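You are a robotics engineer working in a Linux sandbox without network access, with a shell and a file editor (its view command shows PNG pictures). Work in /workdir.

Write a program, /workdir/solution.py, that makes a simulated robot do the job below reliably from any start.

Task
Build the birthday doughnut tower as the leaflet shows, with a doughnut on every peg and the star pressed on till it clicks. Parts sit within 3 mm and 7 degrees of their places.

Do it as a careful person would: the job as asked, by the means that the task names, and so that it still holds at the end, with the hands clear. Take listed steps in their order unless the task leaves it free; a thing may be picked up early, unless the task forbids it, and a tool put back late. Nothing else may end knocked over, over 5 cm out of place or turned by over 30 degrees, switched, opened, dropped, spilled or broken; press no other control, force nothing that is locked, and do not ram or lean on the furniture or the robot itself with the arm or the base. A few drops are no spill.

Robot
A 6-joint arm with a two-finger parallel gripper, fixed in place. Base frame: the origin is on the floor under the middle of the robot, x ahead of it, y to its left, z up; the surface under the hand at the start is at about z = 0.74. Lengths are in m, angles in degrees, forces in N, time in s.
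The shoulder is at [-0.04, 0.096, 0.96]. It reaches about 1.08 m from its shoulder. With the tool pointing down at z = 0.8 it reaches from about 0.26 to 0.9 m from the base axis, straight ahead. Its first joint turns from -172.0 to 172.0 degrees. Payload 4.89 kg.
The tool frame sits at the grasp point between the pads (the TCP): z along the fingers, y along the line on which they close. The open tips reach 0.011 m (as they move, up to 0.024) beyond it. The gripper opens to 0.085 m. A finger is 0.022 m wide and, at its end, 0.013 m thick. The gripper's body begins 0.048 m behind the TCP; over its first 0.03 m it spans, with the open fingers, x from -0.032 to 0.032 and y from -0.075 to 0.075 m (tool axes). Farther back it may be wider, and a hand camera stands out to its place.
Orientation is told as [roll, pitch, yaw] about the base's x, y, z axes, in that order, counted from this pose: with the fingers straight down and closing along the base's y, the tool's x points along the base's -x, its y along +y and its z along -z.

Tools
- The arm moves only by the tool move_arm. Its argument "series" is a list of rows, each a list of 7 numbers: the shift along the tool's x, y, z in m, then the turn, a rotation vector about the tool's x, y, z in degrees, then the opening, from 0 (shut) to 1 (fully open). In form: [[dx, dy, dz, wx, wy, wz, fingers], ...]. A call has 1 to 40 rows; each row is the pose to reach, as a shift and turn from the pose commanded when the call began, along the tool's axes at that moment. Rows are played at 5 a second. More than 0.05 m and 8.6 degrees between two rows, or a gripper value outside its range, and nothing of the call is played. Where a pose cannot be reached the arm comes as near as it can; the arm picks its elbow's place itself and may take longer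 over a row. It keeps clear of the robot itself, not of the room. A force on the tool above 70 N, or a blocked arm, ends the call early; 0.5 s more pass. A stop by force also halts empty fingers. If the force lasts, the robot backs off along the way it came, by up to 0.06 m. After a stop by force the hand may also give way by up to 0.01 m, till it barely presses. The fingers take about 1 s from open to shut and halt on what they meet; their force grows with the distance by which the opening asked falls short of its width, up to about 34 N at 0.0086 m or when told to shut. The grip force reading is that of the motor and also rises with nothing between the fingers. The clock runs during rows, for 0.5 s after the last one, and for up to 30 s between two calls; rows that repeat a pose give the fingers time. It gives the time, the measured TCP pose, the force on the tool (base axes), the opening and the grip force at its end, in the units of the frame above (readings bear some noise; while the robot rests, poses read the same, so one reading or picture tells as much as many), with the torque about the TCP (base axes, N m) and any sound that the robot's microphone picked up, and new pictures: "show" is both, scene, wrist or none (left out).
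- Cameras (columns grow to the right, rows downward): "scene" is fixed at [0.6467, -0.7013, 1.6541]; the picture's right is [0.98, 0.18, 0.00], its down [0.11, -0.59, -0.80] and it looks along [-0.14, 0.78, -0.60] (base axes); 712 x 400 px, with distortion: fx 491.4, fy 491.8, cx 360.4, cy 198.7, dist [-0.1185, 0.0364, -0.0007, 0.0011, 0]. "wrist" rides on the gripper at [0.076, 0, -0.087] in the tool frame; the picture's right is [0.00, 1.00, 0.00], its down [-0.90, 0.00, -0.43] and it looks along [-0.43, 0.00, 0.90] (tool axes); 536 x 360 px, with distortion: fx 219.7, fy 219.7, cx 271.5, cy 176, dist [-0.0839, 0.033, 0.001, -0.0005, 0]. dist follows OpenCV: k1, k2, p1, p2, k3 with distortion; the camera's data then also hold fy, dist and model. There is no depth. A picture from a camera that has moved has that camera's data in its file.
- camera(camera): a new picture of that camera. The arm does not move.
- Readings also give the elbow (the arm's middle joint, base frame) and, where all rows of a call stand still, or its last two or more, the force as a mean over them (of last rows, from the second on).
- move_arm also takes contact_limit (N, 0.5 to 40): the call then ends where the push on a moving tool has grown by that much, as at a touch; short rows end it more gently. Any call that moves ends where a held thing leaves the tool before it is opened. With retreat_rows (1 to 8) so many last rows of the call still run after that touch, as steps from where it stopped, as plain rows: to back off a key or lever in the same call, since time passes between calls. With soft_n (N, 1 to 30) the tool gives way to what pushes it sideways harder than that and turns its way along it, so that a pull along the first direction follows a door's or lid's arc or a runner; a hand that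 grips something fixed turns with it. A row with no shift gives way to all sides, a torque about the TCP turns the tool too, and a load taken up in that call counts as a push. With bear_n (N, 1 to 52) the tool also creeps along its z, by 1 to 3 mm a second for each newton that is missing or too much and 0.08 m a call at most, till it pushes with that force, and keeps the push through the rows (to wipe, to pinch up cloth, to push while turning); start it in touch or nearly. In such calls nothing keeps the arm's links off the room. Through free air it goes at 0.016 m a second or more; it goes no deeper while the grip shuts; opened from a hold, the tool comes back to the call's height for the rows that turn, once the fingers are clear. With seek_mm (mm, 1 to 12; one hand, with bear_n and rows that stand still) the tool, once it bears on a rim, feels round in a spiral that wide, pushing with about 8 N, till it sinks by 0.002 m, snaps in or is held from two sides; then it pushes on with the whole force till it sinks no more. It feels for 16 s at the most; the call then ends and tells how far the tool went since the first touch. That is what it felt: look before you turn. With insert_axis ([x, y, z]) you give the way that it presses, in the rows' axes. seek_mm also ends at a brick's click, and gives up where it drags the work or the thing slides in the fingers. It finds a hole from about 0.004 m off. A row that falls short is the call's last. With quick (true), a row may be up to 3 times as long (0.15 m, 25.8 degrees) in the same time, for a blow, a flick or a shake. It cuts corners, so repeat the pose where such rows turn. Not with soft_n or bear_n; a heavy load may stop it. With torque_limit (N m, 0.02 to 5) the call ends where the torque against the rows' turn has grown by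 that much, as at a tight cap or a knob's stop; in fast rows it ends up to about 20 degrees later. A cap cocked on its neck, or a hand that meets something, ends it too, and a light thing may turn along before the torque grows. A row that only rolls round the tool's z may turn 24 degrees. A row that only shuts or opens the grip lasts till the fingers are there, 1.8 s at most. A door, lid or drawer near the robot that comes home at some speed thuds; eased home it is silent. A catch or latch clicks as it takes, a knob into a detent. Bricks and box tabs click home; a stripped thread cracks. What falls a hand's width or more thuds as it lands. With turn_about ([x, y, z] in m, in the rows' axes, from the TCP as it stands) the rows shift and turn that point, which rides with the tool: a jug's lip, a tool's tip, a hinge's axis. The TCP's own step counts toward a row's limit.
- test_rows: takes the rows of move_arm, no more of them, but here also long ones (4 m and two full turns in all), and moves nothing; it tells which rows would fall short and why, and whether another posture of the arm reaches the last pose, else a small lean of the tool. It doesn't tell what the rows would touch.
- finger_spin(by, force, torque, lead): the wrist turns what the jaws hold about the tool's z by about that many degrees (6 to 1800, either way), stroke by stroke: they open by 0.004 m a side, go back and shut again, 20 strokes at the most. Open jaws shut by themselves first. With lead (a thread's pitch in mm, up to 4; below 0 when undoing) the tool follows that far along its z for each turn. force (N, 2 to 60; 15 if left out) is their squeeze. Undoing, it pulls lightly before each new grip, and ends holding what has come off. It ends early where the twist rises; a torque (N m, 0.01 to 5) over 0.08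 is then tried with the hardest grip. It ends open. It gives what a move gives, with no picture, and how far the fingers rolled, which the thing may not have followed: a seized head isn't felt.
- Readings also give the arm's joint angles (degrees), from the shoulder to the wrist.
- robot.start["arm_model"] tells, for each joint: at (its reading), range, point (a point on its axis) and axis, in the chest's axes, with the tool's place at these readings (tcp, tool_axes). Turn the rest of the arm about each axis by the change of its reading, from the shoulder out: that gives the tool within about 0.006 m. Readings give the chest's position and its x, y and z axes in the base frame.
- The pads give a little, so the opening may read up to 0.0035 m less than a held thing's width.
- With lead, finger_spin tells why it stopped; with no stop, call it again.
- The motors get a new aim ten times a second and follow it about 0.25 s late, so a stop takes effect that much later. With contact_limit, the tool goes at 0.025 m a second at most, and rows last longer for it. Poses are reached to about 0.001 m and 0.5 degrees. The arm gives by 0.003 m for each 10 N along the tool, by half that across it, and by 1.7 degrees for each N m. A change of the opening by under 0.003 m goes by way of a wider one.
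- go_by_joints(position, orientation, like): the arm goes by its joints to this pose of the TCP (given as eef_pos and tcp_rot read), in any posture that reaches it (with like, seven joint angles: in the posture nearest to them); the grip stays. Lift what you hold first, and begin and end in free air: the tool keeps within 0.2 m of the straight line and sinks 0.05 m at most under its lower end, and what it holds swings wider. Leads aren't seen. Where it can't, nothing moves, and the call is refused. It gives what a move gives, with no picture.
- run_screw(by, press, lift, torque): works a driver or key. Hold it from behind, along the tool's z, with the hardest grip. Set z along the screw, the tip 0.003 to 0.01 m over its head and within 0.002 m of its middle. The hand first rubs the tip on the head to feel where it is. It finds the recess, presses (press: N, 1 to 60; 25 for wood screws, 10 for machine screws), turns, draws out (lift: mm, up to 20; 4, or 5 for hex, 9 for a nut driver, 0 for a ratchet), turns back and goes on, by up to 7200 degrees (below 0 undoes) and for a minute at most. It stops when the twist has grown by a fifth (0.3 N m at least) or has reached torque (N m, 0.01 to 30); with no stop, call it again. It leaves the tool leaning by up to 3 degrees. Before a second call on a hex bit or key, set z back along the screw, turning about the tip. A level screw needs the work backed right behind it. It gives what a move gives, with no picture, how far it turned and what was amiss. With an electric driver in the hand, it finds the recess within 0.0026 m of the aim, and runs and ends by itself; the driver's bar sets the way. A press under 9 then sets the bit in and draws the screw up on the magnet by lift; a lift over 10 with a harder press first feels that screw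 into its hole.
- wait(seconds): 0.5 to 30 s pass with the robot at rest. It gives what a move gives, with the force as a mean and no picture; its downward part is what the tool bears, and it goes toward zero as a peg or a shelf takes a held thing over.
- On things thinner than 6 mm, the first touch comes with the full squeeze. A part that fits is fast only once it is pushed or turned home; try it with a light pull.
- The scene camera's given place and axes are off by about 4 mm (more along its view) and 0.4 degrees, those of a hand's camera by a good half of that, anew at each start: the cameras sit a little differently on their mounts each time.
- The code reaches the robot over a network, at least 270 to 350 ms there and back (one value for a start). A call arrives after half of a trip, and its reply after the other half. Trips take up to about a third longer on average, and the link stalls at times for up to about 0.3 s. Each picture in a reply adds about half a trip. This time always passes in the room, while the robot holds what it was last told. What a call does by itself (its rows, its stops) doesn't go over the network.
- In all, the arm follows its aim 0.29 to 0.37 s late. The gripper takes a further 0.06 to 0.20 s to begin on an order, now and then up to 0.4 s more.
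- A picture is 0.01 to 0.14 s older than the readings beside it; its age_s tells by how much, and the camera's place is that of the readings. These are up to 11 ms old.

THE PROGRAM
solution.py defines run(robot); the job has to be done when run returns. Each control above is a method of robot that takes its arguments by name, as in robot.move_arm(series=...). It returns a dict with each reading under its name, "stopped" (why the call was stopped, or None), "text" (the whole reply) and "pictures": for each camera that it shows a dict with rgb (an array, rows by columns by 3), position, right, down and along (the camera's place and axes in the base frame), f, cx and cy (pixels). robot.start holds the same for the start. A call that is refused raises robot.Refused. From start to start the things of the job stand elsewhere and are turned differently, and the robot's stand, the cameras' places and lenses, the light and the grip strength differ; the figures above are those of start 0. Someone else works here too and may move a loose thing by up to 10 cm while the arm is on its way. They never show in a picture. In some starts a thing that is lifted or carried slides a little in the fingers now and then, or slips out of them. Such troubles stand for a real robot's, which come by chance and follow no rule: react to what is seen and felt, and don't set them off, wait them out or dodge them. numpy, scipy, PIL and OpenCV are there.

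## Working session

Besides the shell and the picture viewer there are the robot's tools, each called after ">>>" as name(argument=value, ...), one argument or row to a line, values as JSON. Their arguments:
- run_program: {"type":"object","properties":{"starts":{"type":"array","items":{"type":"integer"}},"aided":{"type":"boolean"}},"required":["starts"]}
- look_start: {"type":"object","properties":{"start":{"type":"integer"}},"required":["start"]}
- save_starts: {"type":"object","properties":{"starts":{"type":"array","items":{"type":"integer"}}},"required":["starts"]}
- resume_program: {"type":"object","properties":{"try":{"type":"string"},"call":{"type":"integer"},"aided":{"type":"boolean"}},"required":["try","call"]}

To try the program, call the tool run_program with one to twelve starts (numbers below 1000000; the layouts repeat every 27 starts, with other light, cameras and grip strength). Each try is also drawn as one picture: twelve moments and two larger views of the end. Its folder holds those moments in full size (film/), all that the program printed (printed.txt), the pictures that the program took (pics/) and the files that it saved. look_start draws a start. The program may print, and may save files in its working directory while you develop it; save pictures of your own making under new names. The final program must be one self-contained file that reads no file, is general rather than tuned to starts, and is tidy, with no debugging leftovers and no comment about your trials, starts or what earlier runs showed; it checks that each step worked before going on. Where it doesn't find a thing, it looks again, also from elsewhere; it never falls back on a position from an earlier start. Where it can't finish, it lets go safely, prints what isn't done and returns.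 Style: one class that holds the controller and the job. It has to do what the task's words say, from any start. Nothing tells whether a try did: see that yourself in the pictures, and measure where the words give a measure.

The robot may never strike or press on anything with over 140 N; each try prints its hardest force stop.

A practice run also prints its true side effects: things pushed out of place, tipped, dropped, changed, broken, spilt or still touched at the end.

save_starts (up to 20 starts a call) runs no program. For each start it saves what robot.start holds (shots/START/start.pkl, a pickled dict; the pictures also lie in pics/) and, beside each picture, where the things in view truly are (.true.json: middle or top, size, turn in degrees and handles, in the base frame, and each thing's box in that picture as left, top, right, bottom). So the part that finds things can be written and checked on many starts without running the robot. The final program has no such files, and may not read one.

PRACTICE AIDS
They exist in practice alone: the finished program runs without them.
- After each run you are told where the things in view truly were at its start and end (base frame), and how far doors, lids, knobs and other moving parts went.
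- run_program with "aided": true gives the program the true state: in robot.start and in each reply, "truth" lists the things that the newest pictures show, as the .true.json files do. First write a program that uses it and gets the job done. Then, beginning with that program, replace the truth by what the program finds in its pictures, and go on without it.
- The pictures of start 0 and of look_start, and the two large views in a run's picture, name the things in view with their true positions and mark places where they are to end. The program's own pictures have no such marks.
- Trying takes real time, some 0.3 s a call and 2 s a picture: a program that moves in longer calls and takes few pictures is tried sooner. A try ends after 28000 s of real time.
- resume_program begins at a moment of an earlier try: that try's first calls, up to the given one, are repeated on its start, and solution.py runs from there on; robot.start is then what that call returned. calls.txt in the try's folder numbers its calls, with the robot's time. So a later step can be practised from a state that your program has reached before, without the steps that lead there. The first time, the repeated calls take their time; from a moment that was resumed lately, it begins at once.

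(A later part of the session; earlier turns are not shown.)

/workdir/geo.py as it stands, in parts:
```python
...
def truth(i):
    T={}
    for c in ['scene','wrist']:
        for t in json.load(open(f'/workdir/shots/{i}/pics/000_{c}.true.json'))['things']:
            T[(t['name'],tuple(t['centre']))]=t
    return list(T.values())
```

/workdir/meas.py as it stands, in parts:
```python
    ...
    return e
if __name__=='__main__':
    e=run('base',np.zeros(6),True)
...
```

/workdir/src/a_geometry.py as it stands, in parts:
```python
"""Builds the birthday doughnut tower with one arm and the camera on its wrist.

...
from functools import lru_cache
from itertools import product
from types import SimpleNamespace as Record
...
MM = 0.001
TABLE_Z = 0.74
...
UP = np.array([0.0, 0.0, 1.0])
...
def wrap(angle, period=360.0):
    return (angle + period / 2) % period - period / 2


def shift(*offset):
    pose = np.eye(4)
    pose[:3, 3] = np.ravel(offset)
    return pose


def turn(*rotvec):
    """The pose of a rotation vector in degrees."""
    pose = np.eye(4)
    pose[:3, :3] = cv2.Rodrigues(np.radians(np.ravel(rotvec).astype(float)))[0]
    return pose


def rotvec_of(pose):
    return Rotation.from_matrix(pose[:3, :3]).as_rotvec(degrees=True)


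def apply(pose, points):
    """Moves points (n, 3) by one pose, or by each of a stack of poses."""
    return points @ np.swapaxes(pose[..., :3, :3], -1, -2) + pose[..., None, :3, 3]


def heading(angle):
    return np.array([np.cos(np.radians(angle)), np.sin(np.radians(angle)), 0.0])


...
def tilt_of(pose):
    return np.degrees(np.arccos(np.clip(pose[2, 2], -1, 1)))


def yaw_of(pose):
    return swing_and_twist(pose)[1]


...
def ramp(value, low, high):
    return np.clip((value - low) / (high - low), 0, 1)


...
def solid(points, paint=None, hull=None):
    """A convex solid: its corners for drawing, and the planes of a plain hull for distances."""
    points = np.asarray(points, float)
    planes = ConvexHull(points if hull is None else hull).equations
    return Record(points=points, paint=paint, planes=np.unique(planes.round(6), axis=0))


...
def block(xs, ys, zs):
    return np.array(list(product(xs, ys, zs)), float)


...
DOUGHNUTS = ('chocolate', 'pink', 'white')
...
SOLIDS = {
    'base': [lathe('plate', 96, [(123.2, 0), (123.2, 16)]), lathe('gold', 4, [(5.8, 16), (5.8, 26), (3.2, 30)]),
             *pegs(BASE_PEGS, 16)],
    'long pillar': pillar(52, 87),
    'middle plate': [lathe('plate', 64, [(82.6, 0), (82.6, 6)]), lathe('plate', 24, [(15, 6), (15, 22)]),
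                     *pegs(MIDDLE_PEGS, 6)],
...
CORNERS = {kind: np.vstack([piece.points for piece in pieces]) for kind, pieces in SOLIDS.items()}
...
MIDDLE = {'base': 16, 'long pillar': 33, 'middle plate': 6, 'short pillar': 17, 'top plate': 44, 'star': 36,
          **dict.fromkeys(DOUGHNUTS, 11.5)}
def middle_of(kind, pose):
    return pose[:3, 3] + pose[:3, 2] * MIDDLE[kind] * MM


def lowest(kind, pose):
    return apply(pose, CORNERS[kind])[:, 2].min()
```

View /workdir/v/a.png

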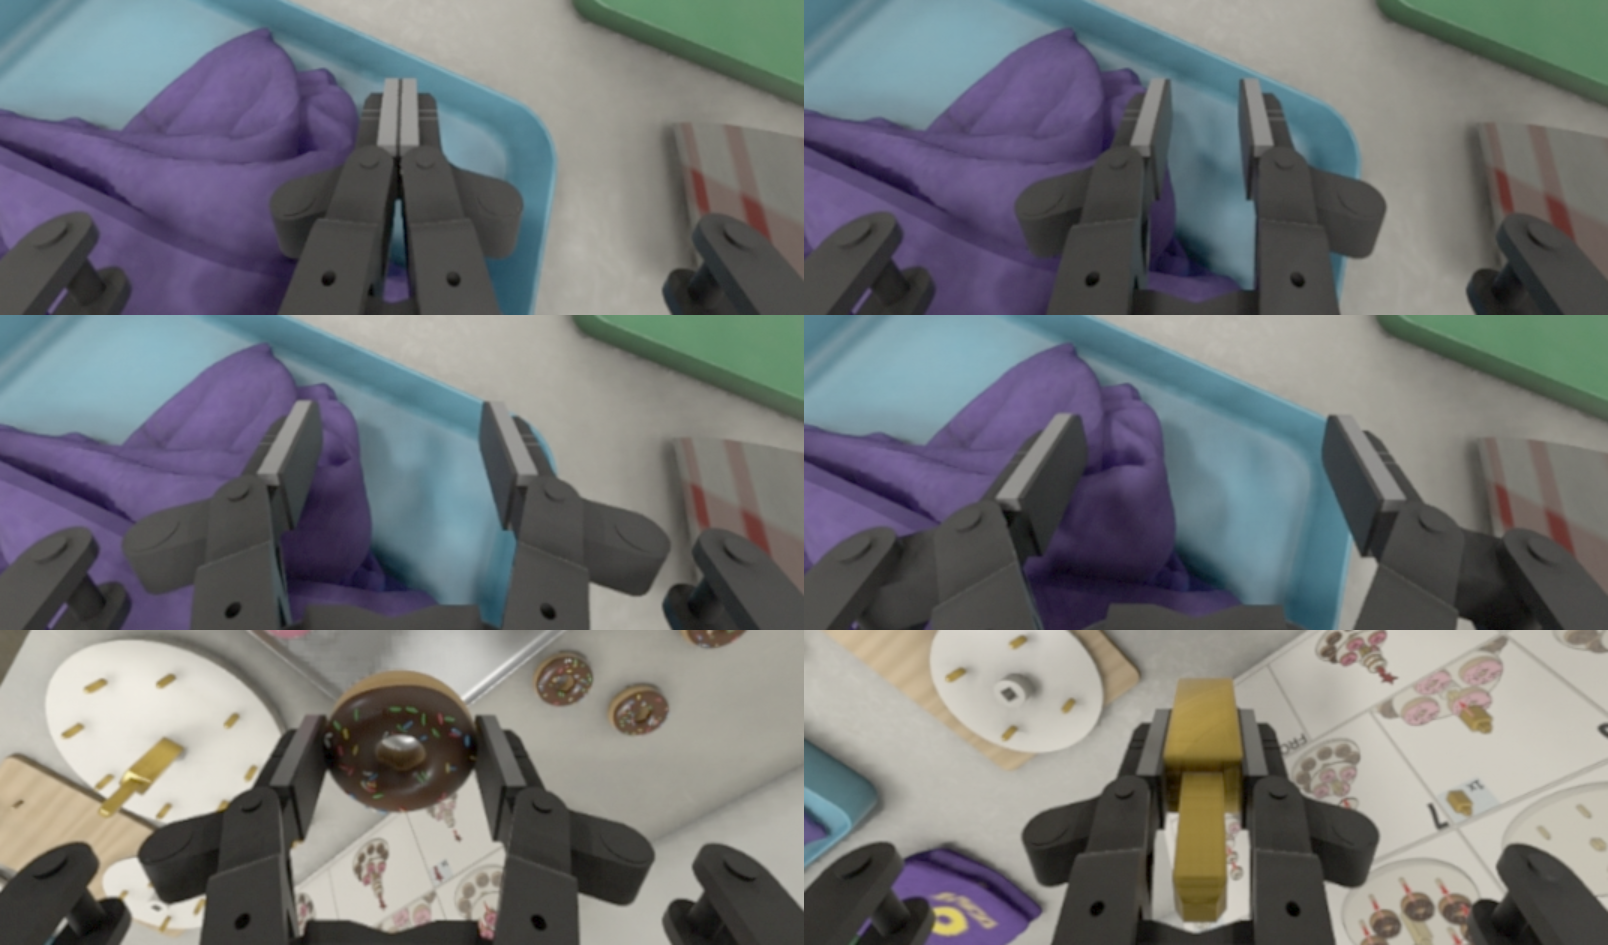

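```bash
cd /workdir; cat > src/b_hand.py <<'E'


# ---------------------------------------------------------------- the hand (tool frame)

CAMERA_AT = np.array([76, 0, -87]) * MM
CAMERA_LEAN = 25.5


def tip_depth(opening):
    """How far the finger tips reach beyond the TCP; the fingers swing on 57.5 mm links."""
    return -0.033 + np.sqrt(0.0575 ** 2 - (opening / 2 - 0.0057) ** 2)


@lru_cache(maxsize=None)
def finger_corners(opening_mm):
    """The corners of both fingers and of their links, as convex solids."""
    half, tip = opening_mm / 2, tip_depth(opening_mm * MM) / MM
    finger = np.vstack([block((-11, 11), (half, half + 13), (tip,)), block((-11, 11), (half, half + 18), (tip - 40,))])
    links = np.vstack([block((-14, 14), (half - 1, half + 34), (tip - 39,)), block((-20, 20), (7, 75), (-85,)),
                       block((-20, 20), (half - 1, half + 34), (tip - 56,))])
    return [corners * [MM, side * MM, MM] for corners in (finger, links) for side in (-1, 1)]


@lru_cache(maxsize=None)
def hand_balls(opening_mm):
    """Balls (x, y, z, radius) that cover the hand, its camera and the last joint."""
    half, tip = opening_mm / 2, tip_depth(opening_mm * MM) / MM
    balls = [(x, side * (half + y), tip - z, 0) for side in (-1, 1) for z in (0, 6, 12, 20, 28, 36)
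             for x in (-11, -5.5, 0, 5.5, 11) for y in (0, 6.5, 13 + z / 8) if z == 0 or abs(x) == 11 or y > 10]
    for side, share in product((-1, 1), (0, 0.33, 0.67, 1)):
        z = (tip - 48) * (1 - share) - 88 * share
        inner, outer = (half + 7) * (1 - share) + 14 * share, (half + 24) * (1 - share) + 62 * share
        balls += [(x, side * y, z, 10) for x in (-10, 0, 10) for y in (inner, (inner + outer) / 2, outer)]
    balls += [(x, y, -73, 12) for x in (-20, 0, 20) for y in (-24, -8, 8, 24)]
    balls += [(0, 0, z, 43) for z in range(-108, -290, -30)]
    balls += [(76, -12, -89, 27), (76, 12, -89, 27), (55, 0, -115, 27), (-42, 0, -120, 22)]
    return np.array(balls) * MM
E
cat > src/c_vision.py <<'E'


# ---------------------------------------------------------------- pictures
# A view holds an undistorted, white-balanced picture, the camera's pose and lens, and a mask of the hand.

# For each paint, a mix of red, green and blue that is higher inside the outline than outside.
EDGE_MIX = {'gold': (1 / 3, 0, -1), 'plate': (0, 0, 1), 'red': (0.5, -1, 0), 'chocolate': (0.15, 0, -1),
            'pink': (1, -0.3, -0.9), 'white': (1.3, -0.5, -0.5)}


def project(view, points):
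    local = (points - view.pose[:3, 3]) @ view.pose[:3, :3]
    return local[..., :2] / np.maximum(local[..., 2:], 1e-3) * view.focal + view.centre


def sample(image, pixels, outside=0.0):
    """The image's values at pixels (rows, columns, 2)."""
    return cv2.remap(image, pixels.astype(np.float32), None, cv2.INTER_LINEAR, borderValue=outside)


def tint(view, paint):
    """How much each pixel looks like a paint, from 0 to 1."""
    if paint not in view.tints:
        red, green, blue = cv2.split(view.rgb)
        warm, yellow = (red - green) / (red + green + 12), (green - blue) / (green + blue + 12)
        view.tints[paint] = {
            'gold': lambda: ramp(yellow - 0.6 * warm, 0.19, 0.34) * ramp(warm, -0.02, 0.04),
            'red': lambda: ramp(warm, 0.3, 0.48) * ramp(yellow, -0.12, -0.06) * ramp(red, 30, 55),
            'pink': lambda: ramp(warm, 0.08, 0.2) * ramp(-yellow, 0, 0.06) * ramp(red / (blue + 1), 1.0, 1.2),
            'chocolate': lambda: ramp(warm, 0.03, 0.12) * ramp(-green, -85, -60) * ramp(yellow, -0.04, 0.02),
            'dough': lambda: ramp(warm, 0.07, 0.12) * ramp(yellow, 0.12, 0.22) * ramp(green / (red + 1), 0.55, 0.63),
            'white': lambda: ramp(green, 40, 80) * ramp(-abs(warm), -0.1, -0.06) * ramp(-abs(yellow), -0.2, -0.12),
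            'plate': lambda: ramp(green, 30, 60) * ramp(-abs(warm), -0.1, -0.06) * ramp(-abs(yellow), -0.15, -0.09),
        }[paint]().astype(np.float32)
    return view.tints[paint]


def layers(view, paint):
    """Two channels: the paint's edge mix, and how well a pixel suits the inside of its outline."""
    if paint not in view.layers:
        inside = tint(view, paint)
        if paint in DOUGHNUTS:
            inside = np.minimum(inside + tint(view, 'dough'), 1)
        view.layers[paint] = cv2.merge([view.rgb @ np.float32(EDGE_MIX[paint]), inside])
    return view.layers[paint]


def silhouette(view, points):
    """The order of the points on their outline in the picture, its corners and outward normals."""
    pixels = project(view, points)
    order = cv2.convexHull(pixels.astype(np.float32), returnPoints=False).ravel()
    corners = pixels[order]
    sides = np.roll(corners, -1, 0) - corners
    lengths = np.maximum(np.hypot(*sides.T), 1e-9)
    return Record(order=order, corners=corners, lengths=lengths, normals=sides[:, ::-1] * [1, -1] / lengths[:, None],
                  low=corners.min(0) - 2, high=corners.max(0) + 2, height=points[:, 2].mean())


def silhouettes(view, kind, pose):
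    shapes = [silhouette(view, apply(pose, piece.points)) for piece in SOLIDS[kind]]
    for shape, piece in zip(shapes, SOLIDS[kind]):
        shape.paint = piece.paint
    return shapes


def outline(view, kind, pose, blockers=(), spacing=2.5):
    """Points on the part's visible outline, by paint: {paint: (points, normals in the picture)}."""
    shapes, found = silhouettes(view, kind, pose), {}
    for piece, shape in zip(SOLIDS[kind], shapes):
        ends = np.r_[0, np.cumsum(shape.lengths)]
        steps = np.arange(0.5, ends[-1], max(spacing, ends[-1] * spacing / 300))
        side = np.searchsorted(ends, steps) - 1
        share = ((steps - ends[side]) / shape.lengths[side])[:, None]
        first, second = piece.points[shape.order[side]], piece.points[np.roll(shape.order, -1)[side]]
        points = apply(pose, first + (second - first) * share)
        pixels = project(view, points)
        seen = sample(view.clear, pixels[None])[0] > 0.99
        for other in (*shapes, *blockers):
            hides = other.paint == shape.paint or other.height > shape.height - 4 * MM
            if other is not shape and hides and (other.low < shape.high).all() and (shape.low < other.high).all():
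                seen &= (pixels @ other.normals.T - (other.corners * other.normals).sum(1)).max(1) > 1.5
        if seen.any():
            found.setdefault(piece.paint, []).append((points[seen], shape.normals[side][seen]))
    return {paint: tuple(map(np.vstack, zip(*parts))) for paint, parts in found.items()}


def find_edges(view, paint, pixels, normals, reach):
    """Where the paint's edge lies along each normal (pixels), and how clear it is (0 to 1)."""
    steps = np.arange(-reach - 2.5, reach + 2.51, 0.25)
    strips = sample(layers(view, paint), pixels[:, None] + normals[:, None] * steps[:, None])
    steps, drop = steps[10:-10], (strips[:, 7:-13, 0] - strips[:, 13:-7, 0])
    suits = np.maximum(strips[:, :-20, 1], strips[:, 4:-16, 1])
    peaks = np.zeros_like(drop)
    peaks[:, 1:-1] = drop[:, 1:-1] * ((drop[:, 1:-1] >= drop[:, 2:]) & (drop[:, 1:-1] >= drop[:, :-2]))
    best = (np.sqrt(np.maximum(peaks, 0)) * (0.3 + suits) / (1 + 0.5 * (steps / reach) ** 2)).argmax(1)
    rows = np.arange(len(best))
    crest = np.maximum(drop - 0.7 * drop[rows, best, None], 0) * (abs(steps - steps[best, None]) < 1.1) + 1e-9
    return crest @ steps / crest.sum(1), ramp(peaks[rows, best], 2, 8) * (0.3 + 0.7 * suits[rows, best])


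def edge_equations(view, kind, pose, blockers, reach):
    """For each point of the outline: its miss, its weight, and how part and camera motions change the miss."""
    equations = [np.empty((0, 14))]
    for paint, (points, normals) in outline(view, kind, pose, blockers).items():
        miss, weight = find_edges(view, paint, project(view, points), normals, reach)
        local = (points - view.pose[:3, 3]) @ view.pose[:3, :3]
        slope = np.c_[normals, -(normals * local[:, :2]).sum(1) / local[:, 2]] * view.focal / local[:, 2:]
        push = slope @ view.pose[:3, :3].T
        equations.append(np.c_[miss, weight, push * MM, np.radians(np.cross(points - middle_of(kind, pose), push)),
                               -slope * MM, -np.radians(np.cross(local, slope))])
    return np.vstack(equations)


def solve_edges(equations, columns, leeway, so_far, reach):
    """The step (mm, degrees) that best meets the edges, held back by each freedom's leeway."""
    miss, step = equations[:, 0], np.zeros(len(leeway))
    spring = 1 / np.square(leeway)
    for width in (reach, reach / 2, reach / 3, reach / 4):
        weight = equations[:, 1] / (1 + ((miss - columns @ step) / width) ** 2) ** 2
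        step = np.linalg.solve(columns.T * weight @ columns + np.diag(spring), columns.T * weight @ miss - spring * so_far)
    return step


def nudged(kind, pose, step, axes):
    centre = middle_of(kind, pose)
    return shift(centre + axes @ step[:3] * MM) @ turn(axes @ step[3:6]) @ shift(-centre) @ pose


def fit(kind, pose, views, leeway, others=(), axes=np.eye(3), reaches=(5, 3, 2, 2)):
    """Draws a pose onto the edges in the views. Leeway is in mm and degrees, along and about the axes.

    Gives the pose, the share of its outline that the pictures bear out, and the points that it rests on.
    """
    blockers = [[shape for thing in others for shape in silhouettes(view, thing.kind, thing.pose)
                 if (middle_of(thing.kind, thing.pose) - view.pose[:3, 3]) @ view.pose[:3, 2] > 0.03] for view in views]
    total = np.zeros(6)
    for reach in reaches:
        equations = np.vstack([edge_equations(view, kind, pose, hiding, reach) for view, hiding in zip(views, blockers)])
        columns = np.c_[equations[:, 2:5] @ axes, equations[:, 5:8] @ axes]
        step = solve_edges(equations, columns, leeway, total, reach)
        pose, total = nudged(kind, pose, step, axes), total + step
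    support = equations[:, 1] * ramp(-abs(equations[:, 0] - columns @ step), -1.5, -0.7)
    return Record(kind=kind, pose=pose, score=support.sum() / max(len(support), 15), points=len(support))


def contrast_scores(kind, pose, offsets, views):
    """How well the outline parts the paint from its ground, with the part shifted by each offset."""
    total, count = np.zeros(len(offsets)), 1
    for view in views:
        scale = view.focal / np.linalg.norm(middle_of(kind, pose) - view.pose[:3, 3])
        gap = max(1.4, 2.5 * MM * scale)
        for paint, (points, normals) in outline(view, kind, pose, spacing=2 * gap).items():
            pixels = project(view, points + offsets[:, None])
            inner, outer = (sample(layers(view, paint), pixels + side * gap * normals) for side in (-1, 1))
            total += (np.clip((inner[..., 0] - outer[..., 0]) / 25, -1, 1) * inner[..., 1]).sum(1)
            count += len(points)
    return total / count


@lru_cache(maxsize=None)
def resting_turns(kind, tumbled):
    """The ways in which a part stands; if tumbled, also those in which it leans or lies."""
    spins = {'base': range(0, 90, 9), 'middle plate': range(0, 90, 10), 'star': range(0, 180, 15),
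             'long pillar': range(0, 90, 15), 'short pillar': range(0, 90, 15)}.get(kind, (0,))
    turns = [turn(0, 0, spin) for spin in spins]
    leans = {'long pillar': (90,), 'short pillar': (70, 90, 110), 'top plate': (20, 116), 'star': (100,),
             **dict.fromkeys(DOUGHNUTS, (25, 50, 80))}.get(kind, ())
    if tumbled:
        turns += [turn(0, 0, yaw) @ turn(lean, 0, 0) for lean in leans for yaw in range(0, 360, 15 if lean > 60 else 30)]
    return turns


def search(kind, seed, views, others=(), tumbled=True, spread=0.015):
    """The best pose of a part whose middle is near the seed."""
    across = np.arange(-spread, spread + 1e-6, 3 * MM)
    offsets = block(across, across, np.arange(-8, 9, 4) * MM)
    trials = []
    for rotation in resting_turns(kind, tumbled):
        pose = shift(seed - middle_of(kind, rotation)) @ rotation
        pose[2, 3] += max(0, TABLE_Z + 8 * MM - lowest(kind, pose))
        scores = contrast_scores(kind, pose, offsets, views)
        trials.append((scores.max(), shift(offsets[scores.argmax()]) @ pose))
    trials.sort(key=lambda trial: -trial[0])
    fits = [fit(kind, pose, views, (5, 5, 5, 10, 10, 10), others, reaches=(4, 3, 2, 2)) for _, pose in trials[:5]]
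    return max(fits, key=lambda found: found.score - 0.02 * ramp(tilt_of(found.pose), 5, 15))
E
cat > lib.py <<'E'
import glob,pickle,time,sys
exec(''.join(open(f).read() for f in sorted(glob.glob('/workdir/src/[a-d]_*.py'))))
from geo import truth
np.set_printoptions(precision=2,suppress=True,linewidth=160)
def toolpose(o):
    H=shift(o['eef_pos']); H[:3,:3]=Rotation.from_euler('xyz',o['tcp_rot'],degrees=True).as_matrix(); return H@FINGERS_DOWN
def mk(o,gain=np.ones(3),mount=np.eye(4)):
    c=o['pictures']['wrist'];K=np.array([[c['f'],0,c['cx']],[0,c['fy'],c['cy']],[0,0,1]])
    m=cv2.initUndistortRectifyMap(K,np.array(c['dist']),None,K,c['rgb'].shape[1::-1],cv2.CV_32FC2)[0]
    rgb=cv2.remap(c['rgb'].astype(np.float32),m,None,cv2.INTER_CUBIC).clip(0,255)*np.float32(gain)
    P=shift(c['position']);P[:3,:3]=Rotation.from_matrix(np.array([c['right'],c['down'],c['along']]).T).as_matrix()
    v=Record(rgb=rgb,given=P,pose=P@mount,focal=c['f'],centre=np.array([c['cx'],c['cy']]),tool=toolpose(o),tints={},layers={},width=o['width'])
    v.clear=np.zeros(rgb.shape[:2],np.float32);v.clear[3:-3,3:-3]=1
    for cs in finger_corners(round(o['width']/MM)):
        cv2.fillConvexPoly(v.clear,silhouette(v,apply(v.tool,cs)).corners.round().astype(np.int32),0)
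    v.clear=cv2.erode(v.clear,np.ones((5,5)))
    return v
def gain_of(os):
    px=np.vstack([o['pictures']['wrist']['rgb'][:200:4,::4].reshape(-1,3) for o in os]).astype(float)
    lum=px.mean(1);px=px[(lum>np.percentile(lum,40))&(lum<np.percentile(lum,90))]
    return 170/np.median(px.mean(1))/np.median(px/px.mean(1,keepdims=True),axis=0)
def draw(v,things,size=None,at=None,z=3):
    im=cv2.resize(v.rgb.clip(0,255).astype(np.uint8)[...,::-1],None,fx=z,fy=z,interpolation=cv2.INTER_CUBIC)
    for t in things:
        for p,(P,N) in outline(v,t.kind,t.pose).items():
            for q in project(v,P): cv2.circle(im,tuple(((q+.5)*z-.5).round().astype(int)),1,(0,255,0),-1)
    if size:
        c=(project(v,middle_of(things[0].kind,things[0].pose) if at is None else at)+.5)*z
        im=cv2.getRectSubPix(im,(size,size),tuple(map(float,c)))
    return im
def sheet(T,n,name='v/a.png'):
    T=list(T)+[T[0]*0]*(-len(T)%n);cv2.imwrite('/workdir/'+name,np.vstack([np.hstack(T[i:i+n]) for i in range(0,len(T),n)]))
def log6(s): return pickle.load(open(f'/workdir/runs/006_start{s}/log.pkl','rb'))['log']
E
cat > t5.py <<'E'
from lib import *
T=[]
for s,i in ((8,2),(20,1),(13,5)):
    L=log6(s);g=gain_of(L[:8]);print(g);v=mk(L[i],g)
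    T.append((v.rgb*(.5+.5*v.clear[...,None])).clip(0,255)[...,::-1].astype(np.uint8))
    T.append((np.dstack([tint(v,'pink'),tint(v,'gold'),tint(v,'red')])*255).astype(np.uint8))
    T.append((np.dstack([tint(v,'chocolate'),tint(v,'dough'),tint(v,'plate')*.5])*255).astype(np.uint8))
L=pickle.load(open('runs/007_start0/log.pkl','rb'));g=gain_of(L[:8]);print(g)
v=mk(L[6],g,shift(.0031,-.0022,.004))
T.append((v.rgb*(.5+.5*v.clear[...,None])+40*(1-v.clear[...,None])).clip(0,255)[...,::-1].astype(np.uint8))
T.append((np.dstack([tint(v,'pink'),tint(v,'gold'),tint(v,'red')])*255).astype(np.uint8))
T.append((np.dstack([tint(v,'chocolate'),tint(v,'dough'),tint(v,'plate')*.5])*255).astype(np.uint8))
sheet(T,3)
E
python t5.py
```

```text
[0.96 1.03 1.15]
[1.31 1.37 1.6 ]
[0.91 0.9  0.96]
[1.17 1.2  1.32]
```

View /workdir/v/a.png

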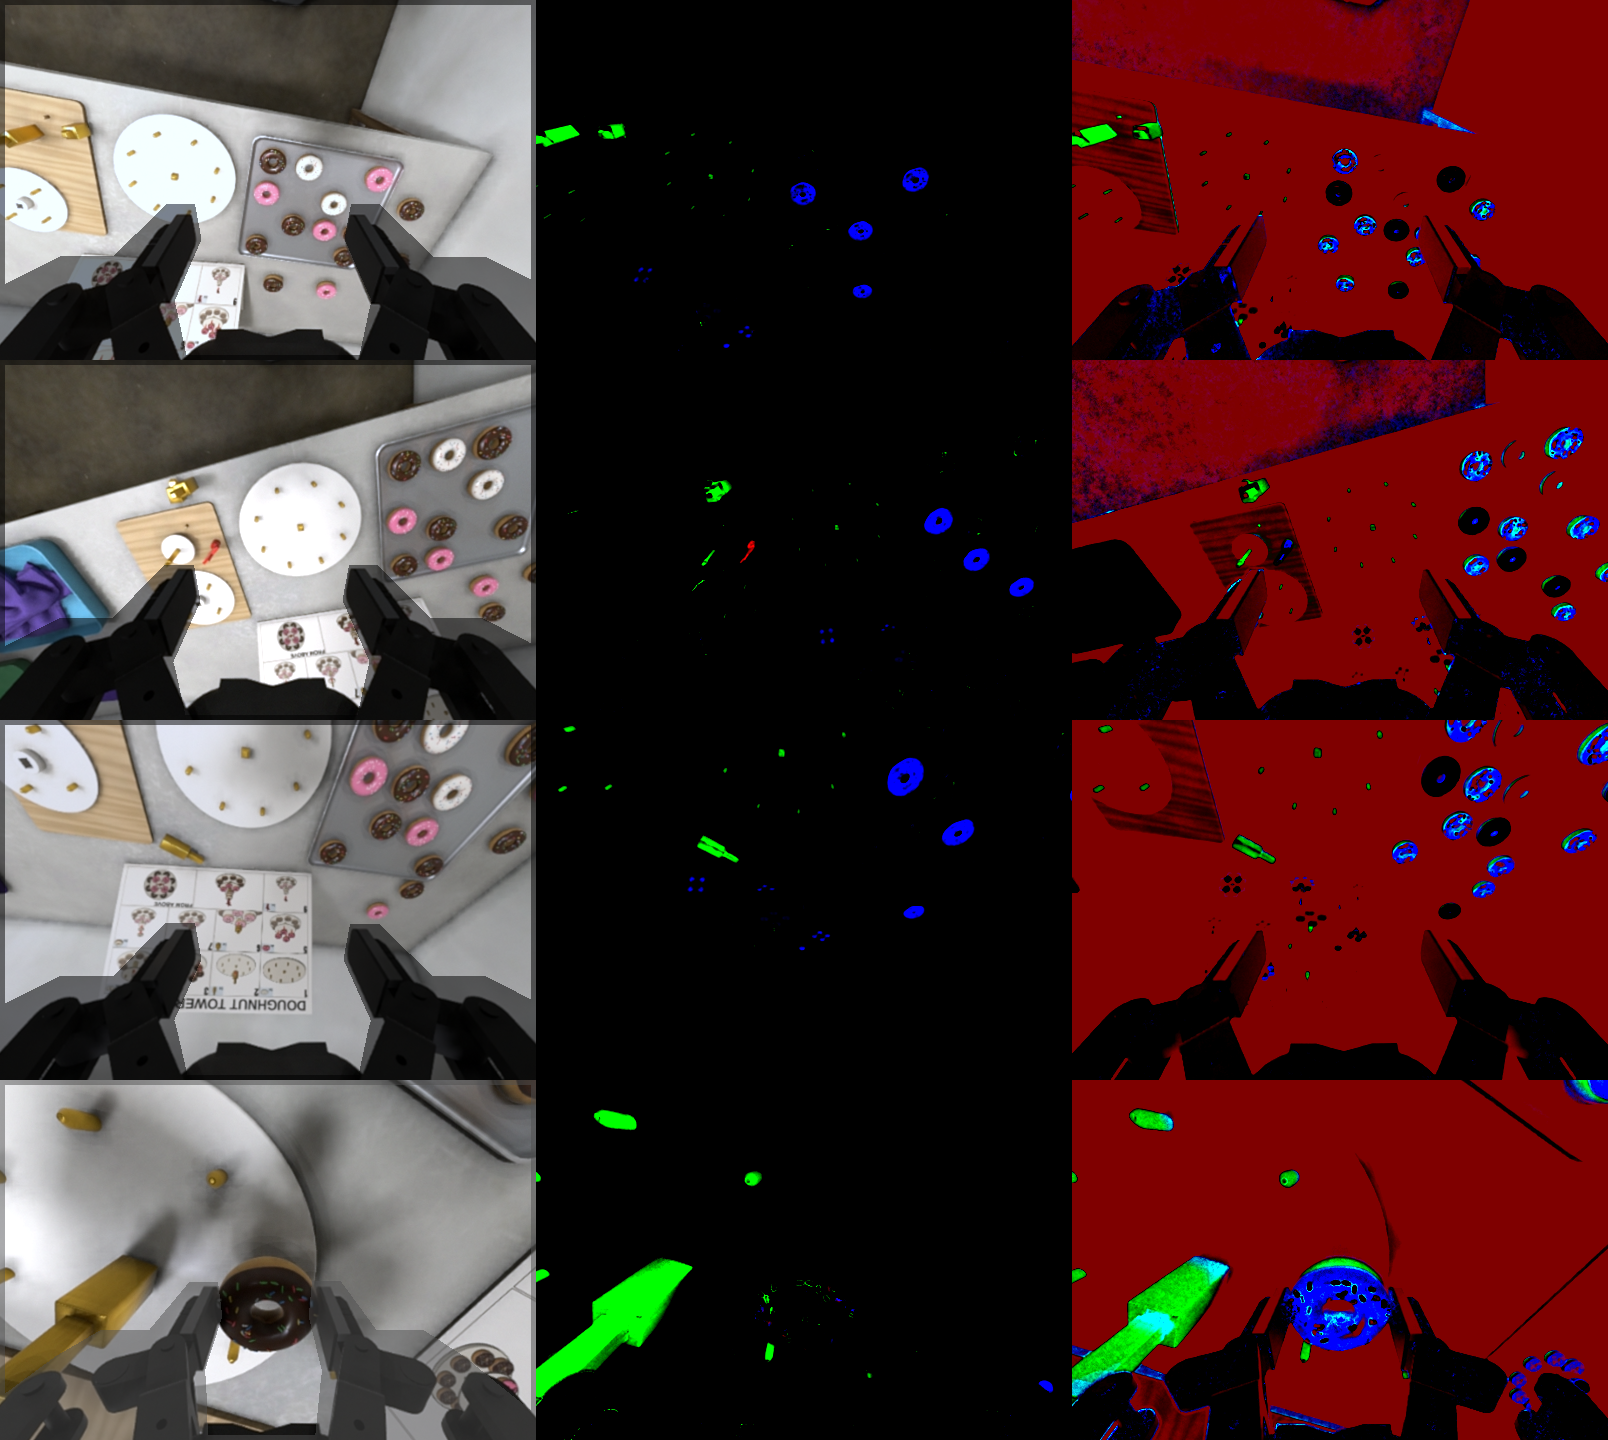

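```bash
cd /workdir; python - <<'E'
s=open('src/c_vision.py').read()
s=s.replace("ramp(yellow - 0.6 * warm, 0.19, 0.34)","ramp(yellow - 0.6 * warm, 0.17, 0.31)")
open('src/c_vision.py','w').write(s)
s=open('src/b_hand.py').read()
s=s.replace('''    """The corners of both fingers and of their links, as convex solids."""''','''    """The corners of both fingers, their links and the palm, as convex solids."""''')
s=s.replace("    return [corners * [MM, side * MM, MM] for corners in (finger, links) for side in (-1, 1)]","    palm = block((-32, 32), (0, 40), (-61, -85))\n    return [corners * [MM, side * MM, MM] for corners in (finger, links, palm) for side in (-1, 1)]")
open('src/b_hand.py','w').write(s)
E
cat > src/d_scene.py <<'E'


def calibrate(pose, views):
    """Fits the base's pose together with how the camera sits on its mount, and gives both."""
    leeway = (50, 50, 1, 0.01, 0.01, 20, 8, 8, 8, 0.5, 0.5, 0.5)
    mount, total = np.eye(4), np.zeros(12)
    for reach in (8, 6, 4, 3, 2, 2):
        equations = np.vstack([edge_equations(view, 'base', pose, (), reach) for view in views])
        step = solve_edges(equations, equations[:, 2:], leeway, total, reach)
        pose, total = nudged('base', pose, step, np.eye(3)), total + step
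        mount = mount @ shift(step[6:9] * MM) @ turn(step[9:])
        for view in views:
            view.pose = view.given @ mount
    return pose, mount


# ---------------------------------------------------------------- maps of the table
# A chart is a square grid in the base frame's x and y; its columns run along x and its rows along y.

def make_chart(centre, half_width, cell):
    size = int(2 * half_width / cell)
    return Record(origin=np.asarray(centre[:2]) - half_width, cell=cell, size=size)


def read_chart(chart, image, points):
    cells = np.clip(np.rint((points[..., :2] - chart.origin) / chart.cell).astype(int), 0, chart.size - 1)
    return image[cells[..., 1], cells[..., 0]]


def blend(chart, z, views, image_of, steepness):
    """The views' images laid onto a level plane and averaged, in favour of those that look straight down."""
    total, weights = 0, 1e-6
    axis = np.arange(chart.size, dtype=np.float32) * chart.cell
    for view in views:
        corner = np.r_[chart.origin, z] - view.pose[:3, 3]
        lens = [[view.focal, 0, view.centre[0]], [0, view.focal, view.centre[1]], [0, 0, 1]]
        mapping = lens @ view.pose[:3, :3].T @ np.c_[np.eye(3)[:, :2] * chart.cell, corner]
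        image, clear = (cv2.warpPerspective(source, mapping, (chart.size, chart.size),
                                            flags=cv2.INTER_LINEAR | cv2.WARP_INVERSE_MAP)
                        for source in (image_of(view), view.clear))
        x, y, drop = axis + np.float32(corner[0]), axis[:, None] + np.float32(corner[1]), np.float32(corner[2])
        ahead = x * view.pose[0, 2] + y * view.pose[1, 2] + drop * view.pose[2, 2] > 0.03
        weight = (clear * ahead * (drop ** 2 / (x * x + y * y + drop ** 2)) ** (steepness / 2))[..., None]
        total, weights = total + image.reshape(*clear.shape, -1) * weight, weights + weight
    return np.squeeze(total / weights).astype(np.float32)


def ring_scores(chart, image, inner, outer):
    """How evenly a circle of the inner radius is brighter than one of the outer radius (mm)."""
    def at(radius, angle):
        return np.roll(image, -np.rint(heading(angle)[1::-1] * radius * MM / chart.cell).astype(int), (0, 1))

    return np.mean([np.clip((at(inner, a) - at(outer, a)) / 25, -1, 1) for a in range(0, 360, 15)], 0)


def seeds(kind, views, chart, levels, most):
    """The places where a part's middle is likeliest, best first. Levels are the heights it may stand on."""
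    if kind in ('base', 'middle plate', 'white'):
        heights = TABLE_Z + np.array(levels) + MM * (20 if kind == 'white' else MIDDLE[kind])
        images = [blend(chart, z, views, lambda view: view.rgb[..., 2].copy(), 6) for z in heights]
        rings = {'base': [(116, 130)], 'middle plate': [(76, 89)], 'white': [(17, 31), (17, 0)]}[kind]
        votes = np.array([np.min([ring_scores(chart, image, *ring) for ring in rings], 0) for image in images])
        heights -= 8 * MM * (kind == 'white')
        blur = 3 * MM
    else:
        heights = TABLE_Z + np.arange(min(levels) + 0.012, max(levels) + (0.03 if kind in DOUGHNUTS else 0.06), 0.008)
        paint = kind if kind in (*DOUGHNUTS, 'dough') else SOLIDS[kind][-1].paint
        votes = np.array([blend(chart, z, views, lambda view: tint(view, paint), 3) for z in heights])
        blur = 14 * MM if kind in (*DOUGHNUTS, 'dough') else 5 * MM
    votes = ndimage.gaussian_filter(votes, (0.6, blur / chart.cell, blur / chart.cell), mode='nearest')
    best = votes.max(0)
    peaks = np.argwhere((best == ndimage.maximum_filter(best, int(0.024 / chart.cell))) & (best > 0.04))
    peaks = sorted(map(tuple, peaks), key=lambda peak: -best[peak])[:most]
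    return [np.r_[chart.origin + chart.cell * np.array([column, row]), heights[votes[:, row, column].argmax()]]
            for row, column in peaks]


def best_views(views, point, most=4):
    """The views that show the point largest."""
    def size(view):
        offset = point - view.pose[:3, 3]
        around = project(view, point + 0.015 * np.array([heading(a) for a in (0, 90, 180, 270)]))
        seen = sample(view.clear, around[None]).mean() * (offset @ view.pose[:3, 2] > 0.03)
        return seen * -offset[2] / (offset @ offset)

    return [view for view in sorted(views, key=size, reverse=True)[:most] if size(view) > 0.5]


def straight_edges(chart, image):
    """Long straight edges in a map: (one end, other end, step in brightness across)."""
    found = cv2.createLineSegmentDetector().detect(np.clip(image, 0, 255).astype(np.uint8))[0]
    edges = []
    for ends in [] if found is None else found.reshape(-1, 2, 2) * chart.cell + chart.origin:
        along = ends[1] - ends[0]
        if np.linalg.norm(along) > 0.06:
            line, across = np.linspace(*ends, 20), along[::-1] * [1, -1] / np.linalg.norm(along) * 0.015
            sides = [np.median(read_chart(chart, image, line + sign * across)) for sign in (1, -1)]
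            edges.append((*ends, abs(sides[0] - sides[1]) * (min(sides) > 5)))
    return edges


def raised_points(views):
    """Marks that two views agree on, which lie well above the table."""
    sift, points = cv2.SIFT_create(contrastThreshold=0.015), []
    marks = [sift.detectAndCompute(np.clip(view.rgb.mean(2), 0, 255).astype(np.uint8), view.clear.astype(np.uint8))
             for view in views]
    for (one, (keys, looks)), (two, (other_keys, other_looks)) in combinations(zip(views, marks), 2):
        if min(len(keys), len(other_keys)) < 2:
            continue
        for match, second in cv2.BFMatcher().knnMatch(looks, other_looks, k=2):
            if match.distance < 0.8 * second.distance:
                rays = np.array([view.pose[:3, :3] @ np.r_[(key.pt - view.centre) / view.focal, 1]
                                 for view, key in ((one, keys[match.queryIdx]), (two, other_keys[match.trainIdx]))])
                depths = np.linalg.lstsq(rays.T * [1, -1], two.pose[:3, 3] - one.pose[:3, 3], rcond=None)[0]
                ends = np.array([one.pose[:3, 3], two.pose[:3, 3]]) + rays * depths[:, None]
                baseline = np.linalg.norm(np.cross(two.pose[:3, 3] - one.pose[:3, 3], rays[0] / np.linalg.norm(rays[0])))
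                if depths.min() > 0.1 and baseline > 0.08 and np.linalg.norm(ends[0] - ends[1]) < 3 * MM:
                    points.append(ends.mean(0))
    points = np.reshape(points, (-1, 3))
    return points[points[:, 2] > TABLE_Z + 0.02]


def find_leaflet(views):
    """The standing leaflet as a solid that also takes in the room behind it, or None."""
    points, best = raised_points(views), np.empty((0, 3))
    random = np.random.default_rng(0)
    for _ in range(600 if len(points) > 12 else 0):
        a, b, c = points[random.choice(len(points), 3, replace=False)]
        normal = np.cross(b - a, c - a)
        normal /= np.linalg.norm(normal) + 1e-12
        near = points[abs((points - a) @ normal) < 5 * MM]
        if 0.25 < abs(normal[2]) < 0.75 and len(near) > len(best):
            best = near
    if len(best) < 12:
        return None
    for _ in range(3):
        normal = np.linalg.svd(best - best.mean(0), full_matrices=False)[2][2]
        normal *= np.sign(normal[2])
        across = np.cross(UP, normal) / np.linalg.norm(normal[:2])
        near = (abs((points - best.mean(0)) @ normal) < 5 * MM) & (abs((points - best.mean(0)) @ across) < 0.3)
        best = points[near]
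    slope = np.cross(normal, across)
    foot = best.mean(0) - slope * (best[:, 2].mean() - TABLE_Z) / slope[2]
    sides = np.percentile((best - foot) @ across, (1, 99)) + (-0.03, 0.03)
    face = np.array([foot + across * side + slope * rise for side in sides for rise in (0, 0.32)])
    print('   leaflet', len(points), len(best), sides, np.degrees(np.arccos(slope[2])), ((best - foot) @ slope).max())
    return solid(np.vstack([face, face[1::2] * [1, 1, 0] + UP * TABLE_Z]))
E
sed -i 's/from itertools import product/from itertools import combinations, product/' src/a_geometry.py
cat > t6.py <<'E'
from lib import *
NAME={'round tower base':'base','star topper':'star'}
def tr(s):
    out=[]
    for t in truth(s):
        k=NAME.get(t['name'],t['name'].replace(' doughnut',''));out.append((k,t))
    return out
def cmp(f,s):
    c=[t for k,t in tr(s) if k==f.kind]
    P=apply(f.pose,CORNERS[f.kind]);ctr=f.pose[:3,3]+f.pose[:3,2]*CORNERS[f.kind][:,2].max()/2
    if not c: return '-'
    t=min(c,key=lambda t:np.linalg.norm(ctr-t['centre']))
    return (ctr-t['centre'])*1000,'tilt %.0f/%s'%(tilt_of(f.pose),t['tilt']),'dyaw %.1f'%wrap(yaw_of(f.pose)-t['yaw'],90)
def prep(s):
    L=log6(s);g=gain_of(L[:8]);V=[mk(o,g) for o in L]
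    ch=make_chart((.4,.45),.7,.003)
    sd=seeds('base',V[:8],ch,[0],2)
    f=search('base',sd[0],best_views(V[:8],sd[0]),tumbled=False)
    pose,mount=calibrate(f.pose,V[8:12]+best_views(V[:8],sd[0]))
    for v in V: v.pose=v.given@mount
    F=[fit('base',pose@turn(0,0,a),V[8:12],(5,5,1,.01,.01,5)) for a in (0,45)]
    return V,ch,f,F,mount
if __name__=='__main__':
  T=[]
  for s in (1,5,8,11,13,18,20,24):
    t0=time.time();V,ch,f,F,mount=prep(s)
    print(s,'base %.2f'%f.score,*cmp(f,s),'|',[round(x.score,3) for x in F],*cmp(max(F,key=lambda x:x.score),s),mount[:3,3]*1000,rotvec_of(mount),round(time.time()-t0,1))
    lf=find_leaflet(V[:8])
    ch=make_chart((.4,.45),.7,.002)
    im=blend(ch,.748,V[:8],lambda v:v.rgb,8);E=straight_edges(ch,im.mean(2))
    im=im.clip(0,255).astype(np.uint8)[...,::-1].copy();px=lambda p:tuple(((p[:2]-ch.origin)/ch.cell).round().astype(int))
    best=max(E,key=lambda e:np.linalg.norm(e[0]-e[1])*e[2])
    for e in E: cv2.line(im,px(e[0]),px(e[1]),(0,0,255) if e is best else (0,255,0),1)
    if lf is not None:
        cv2.polylines(im,[np.array([px(lf.points[i]) for i in (0,1,3,2)])],True,(255,0,0),1)
    M=cv2.getRotationMatrix2D((350,350),-45,1);T.append(cv2.warpAffine(im,M,(700,700))[200:600][::-1])
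  sheet(T,2)
E
python t6.py
```

```text
1 base 0.79 [-2.83 -3.96  2.62] tilt 1/0 dyaw -0.1 | [np.float64(0.884), np.float64(0.844)] [ 0.6   0.84 -0.  ] tilt 1/0 dyaw -0.1 [0.65 2.73 3.24] [-0.1   0.11 -0.05] 3.5
   leaflet 592 481 [-0.19  0.25] 30.1841578420392 0.2912859931668814
5 base 0.81 [ 0.81 -3.9   1.65] tilt 1/0 dyaw 0.2 | [np.float64(0.922), np.float64(0.885)] [ 0.26  0.07 -0.05] tilt 1/0 dyaw -0.0 [2.9  1.59 2.33] [0.08 0.04 0.1 ] 3.3
   leaflet 404 295 [-0.21  0.23] 29.823756649136765 0.27217105743758824
8 base 0.75 [ 4.04  0.91 -1.23] tilt 0/0 dyaw 0.0 | [np.float64(0.921), np.float64(0.884)] [ 1.07 -0.47 -0.29] tilt 0/0 dyaw 0.2 [ 0.67 -2.3  -1.2 ] [-0.01  0.04 -0.13] 2.1
   leaflet 360 214 [-0.23  0.22] 29.498466006190416 0.2058191323027649
11 base 0.78 [-0.88 -1.82 -1.18] tilt 0/0 dyaw 0.2 | [np.float64(0.918), np.float64(0.885)] [ 0.5  -0.32 -0.21] tilt 0/0 dyaw -0.1 [-0.68  2.74 -1.14] [0.01 0.01 0.19] 1.6
   leaflet 739 564 [-0.18  0.26] 30.11787837228158 0.3047214004554133
13 base 0.73 [ 0.72 -0.98  0.82] tilt 1/0 dyaw -0.2 | [np.float64(0.87), np.float64(0.834)] [ 1.04  0.97 -0.32] tilt 1/0 dyaw -0.3 [0.23 1.39 0.91] [0.05 0.07 0.09] 1.5
   leaflet 785 601 [-0.17  0.26] 30.271095947177827 0.3047346842616104
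18 base 0.86 [ 1.05  2.28 -1.19] tilt 0/0 dyaw 0.1 | [np.float64(0.933), np.float64(0.893)] [-0.07  1.42  0.11] tilt 0/0 dyaw 0.2 [ 1.29 -1.05 -1.71] [-0.08 -0.06 -0.11] 1.6
   leaflet 677 497 [-0.17  0.25] 30.009182471399736 0.2988724406775266
20 base 0.78 [ 0.73 -2.04 -1.2 ] tilt 1/0 dyaw 0.3 | [np.float64(0.887), np.float64(0.849)] [-0.24  1.09 -0.25] tilt 1/0 dyaw 0.5 [-0.33  0.85 -1.42] [-0.12  0.41  0.01] 2.0
   leaflet 527 380 [-0.21  0.24] 30.062924062252968 0.27156219503332685
24 base 0.80 [ 1.63 -0.94  0.17] tilt 1/0 dyaw 0.0 | [np.float64(0.871), np.float64(0.838)] [-0.67 -0.43 -0.35] tilt 1/0 dyaw -0.1 [ 0.18 -1.68  0.1 ] [-0.    0.19  0.1 ] 1.7
   leaflet 481 318 [-0.19  0.24] 29.76993463064049 0.29633482170115955
```

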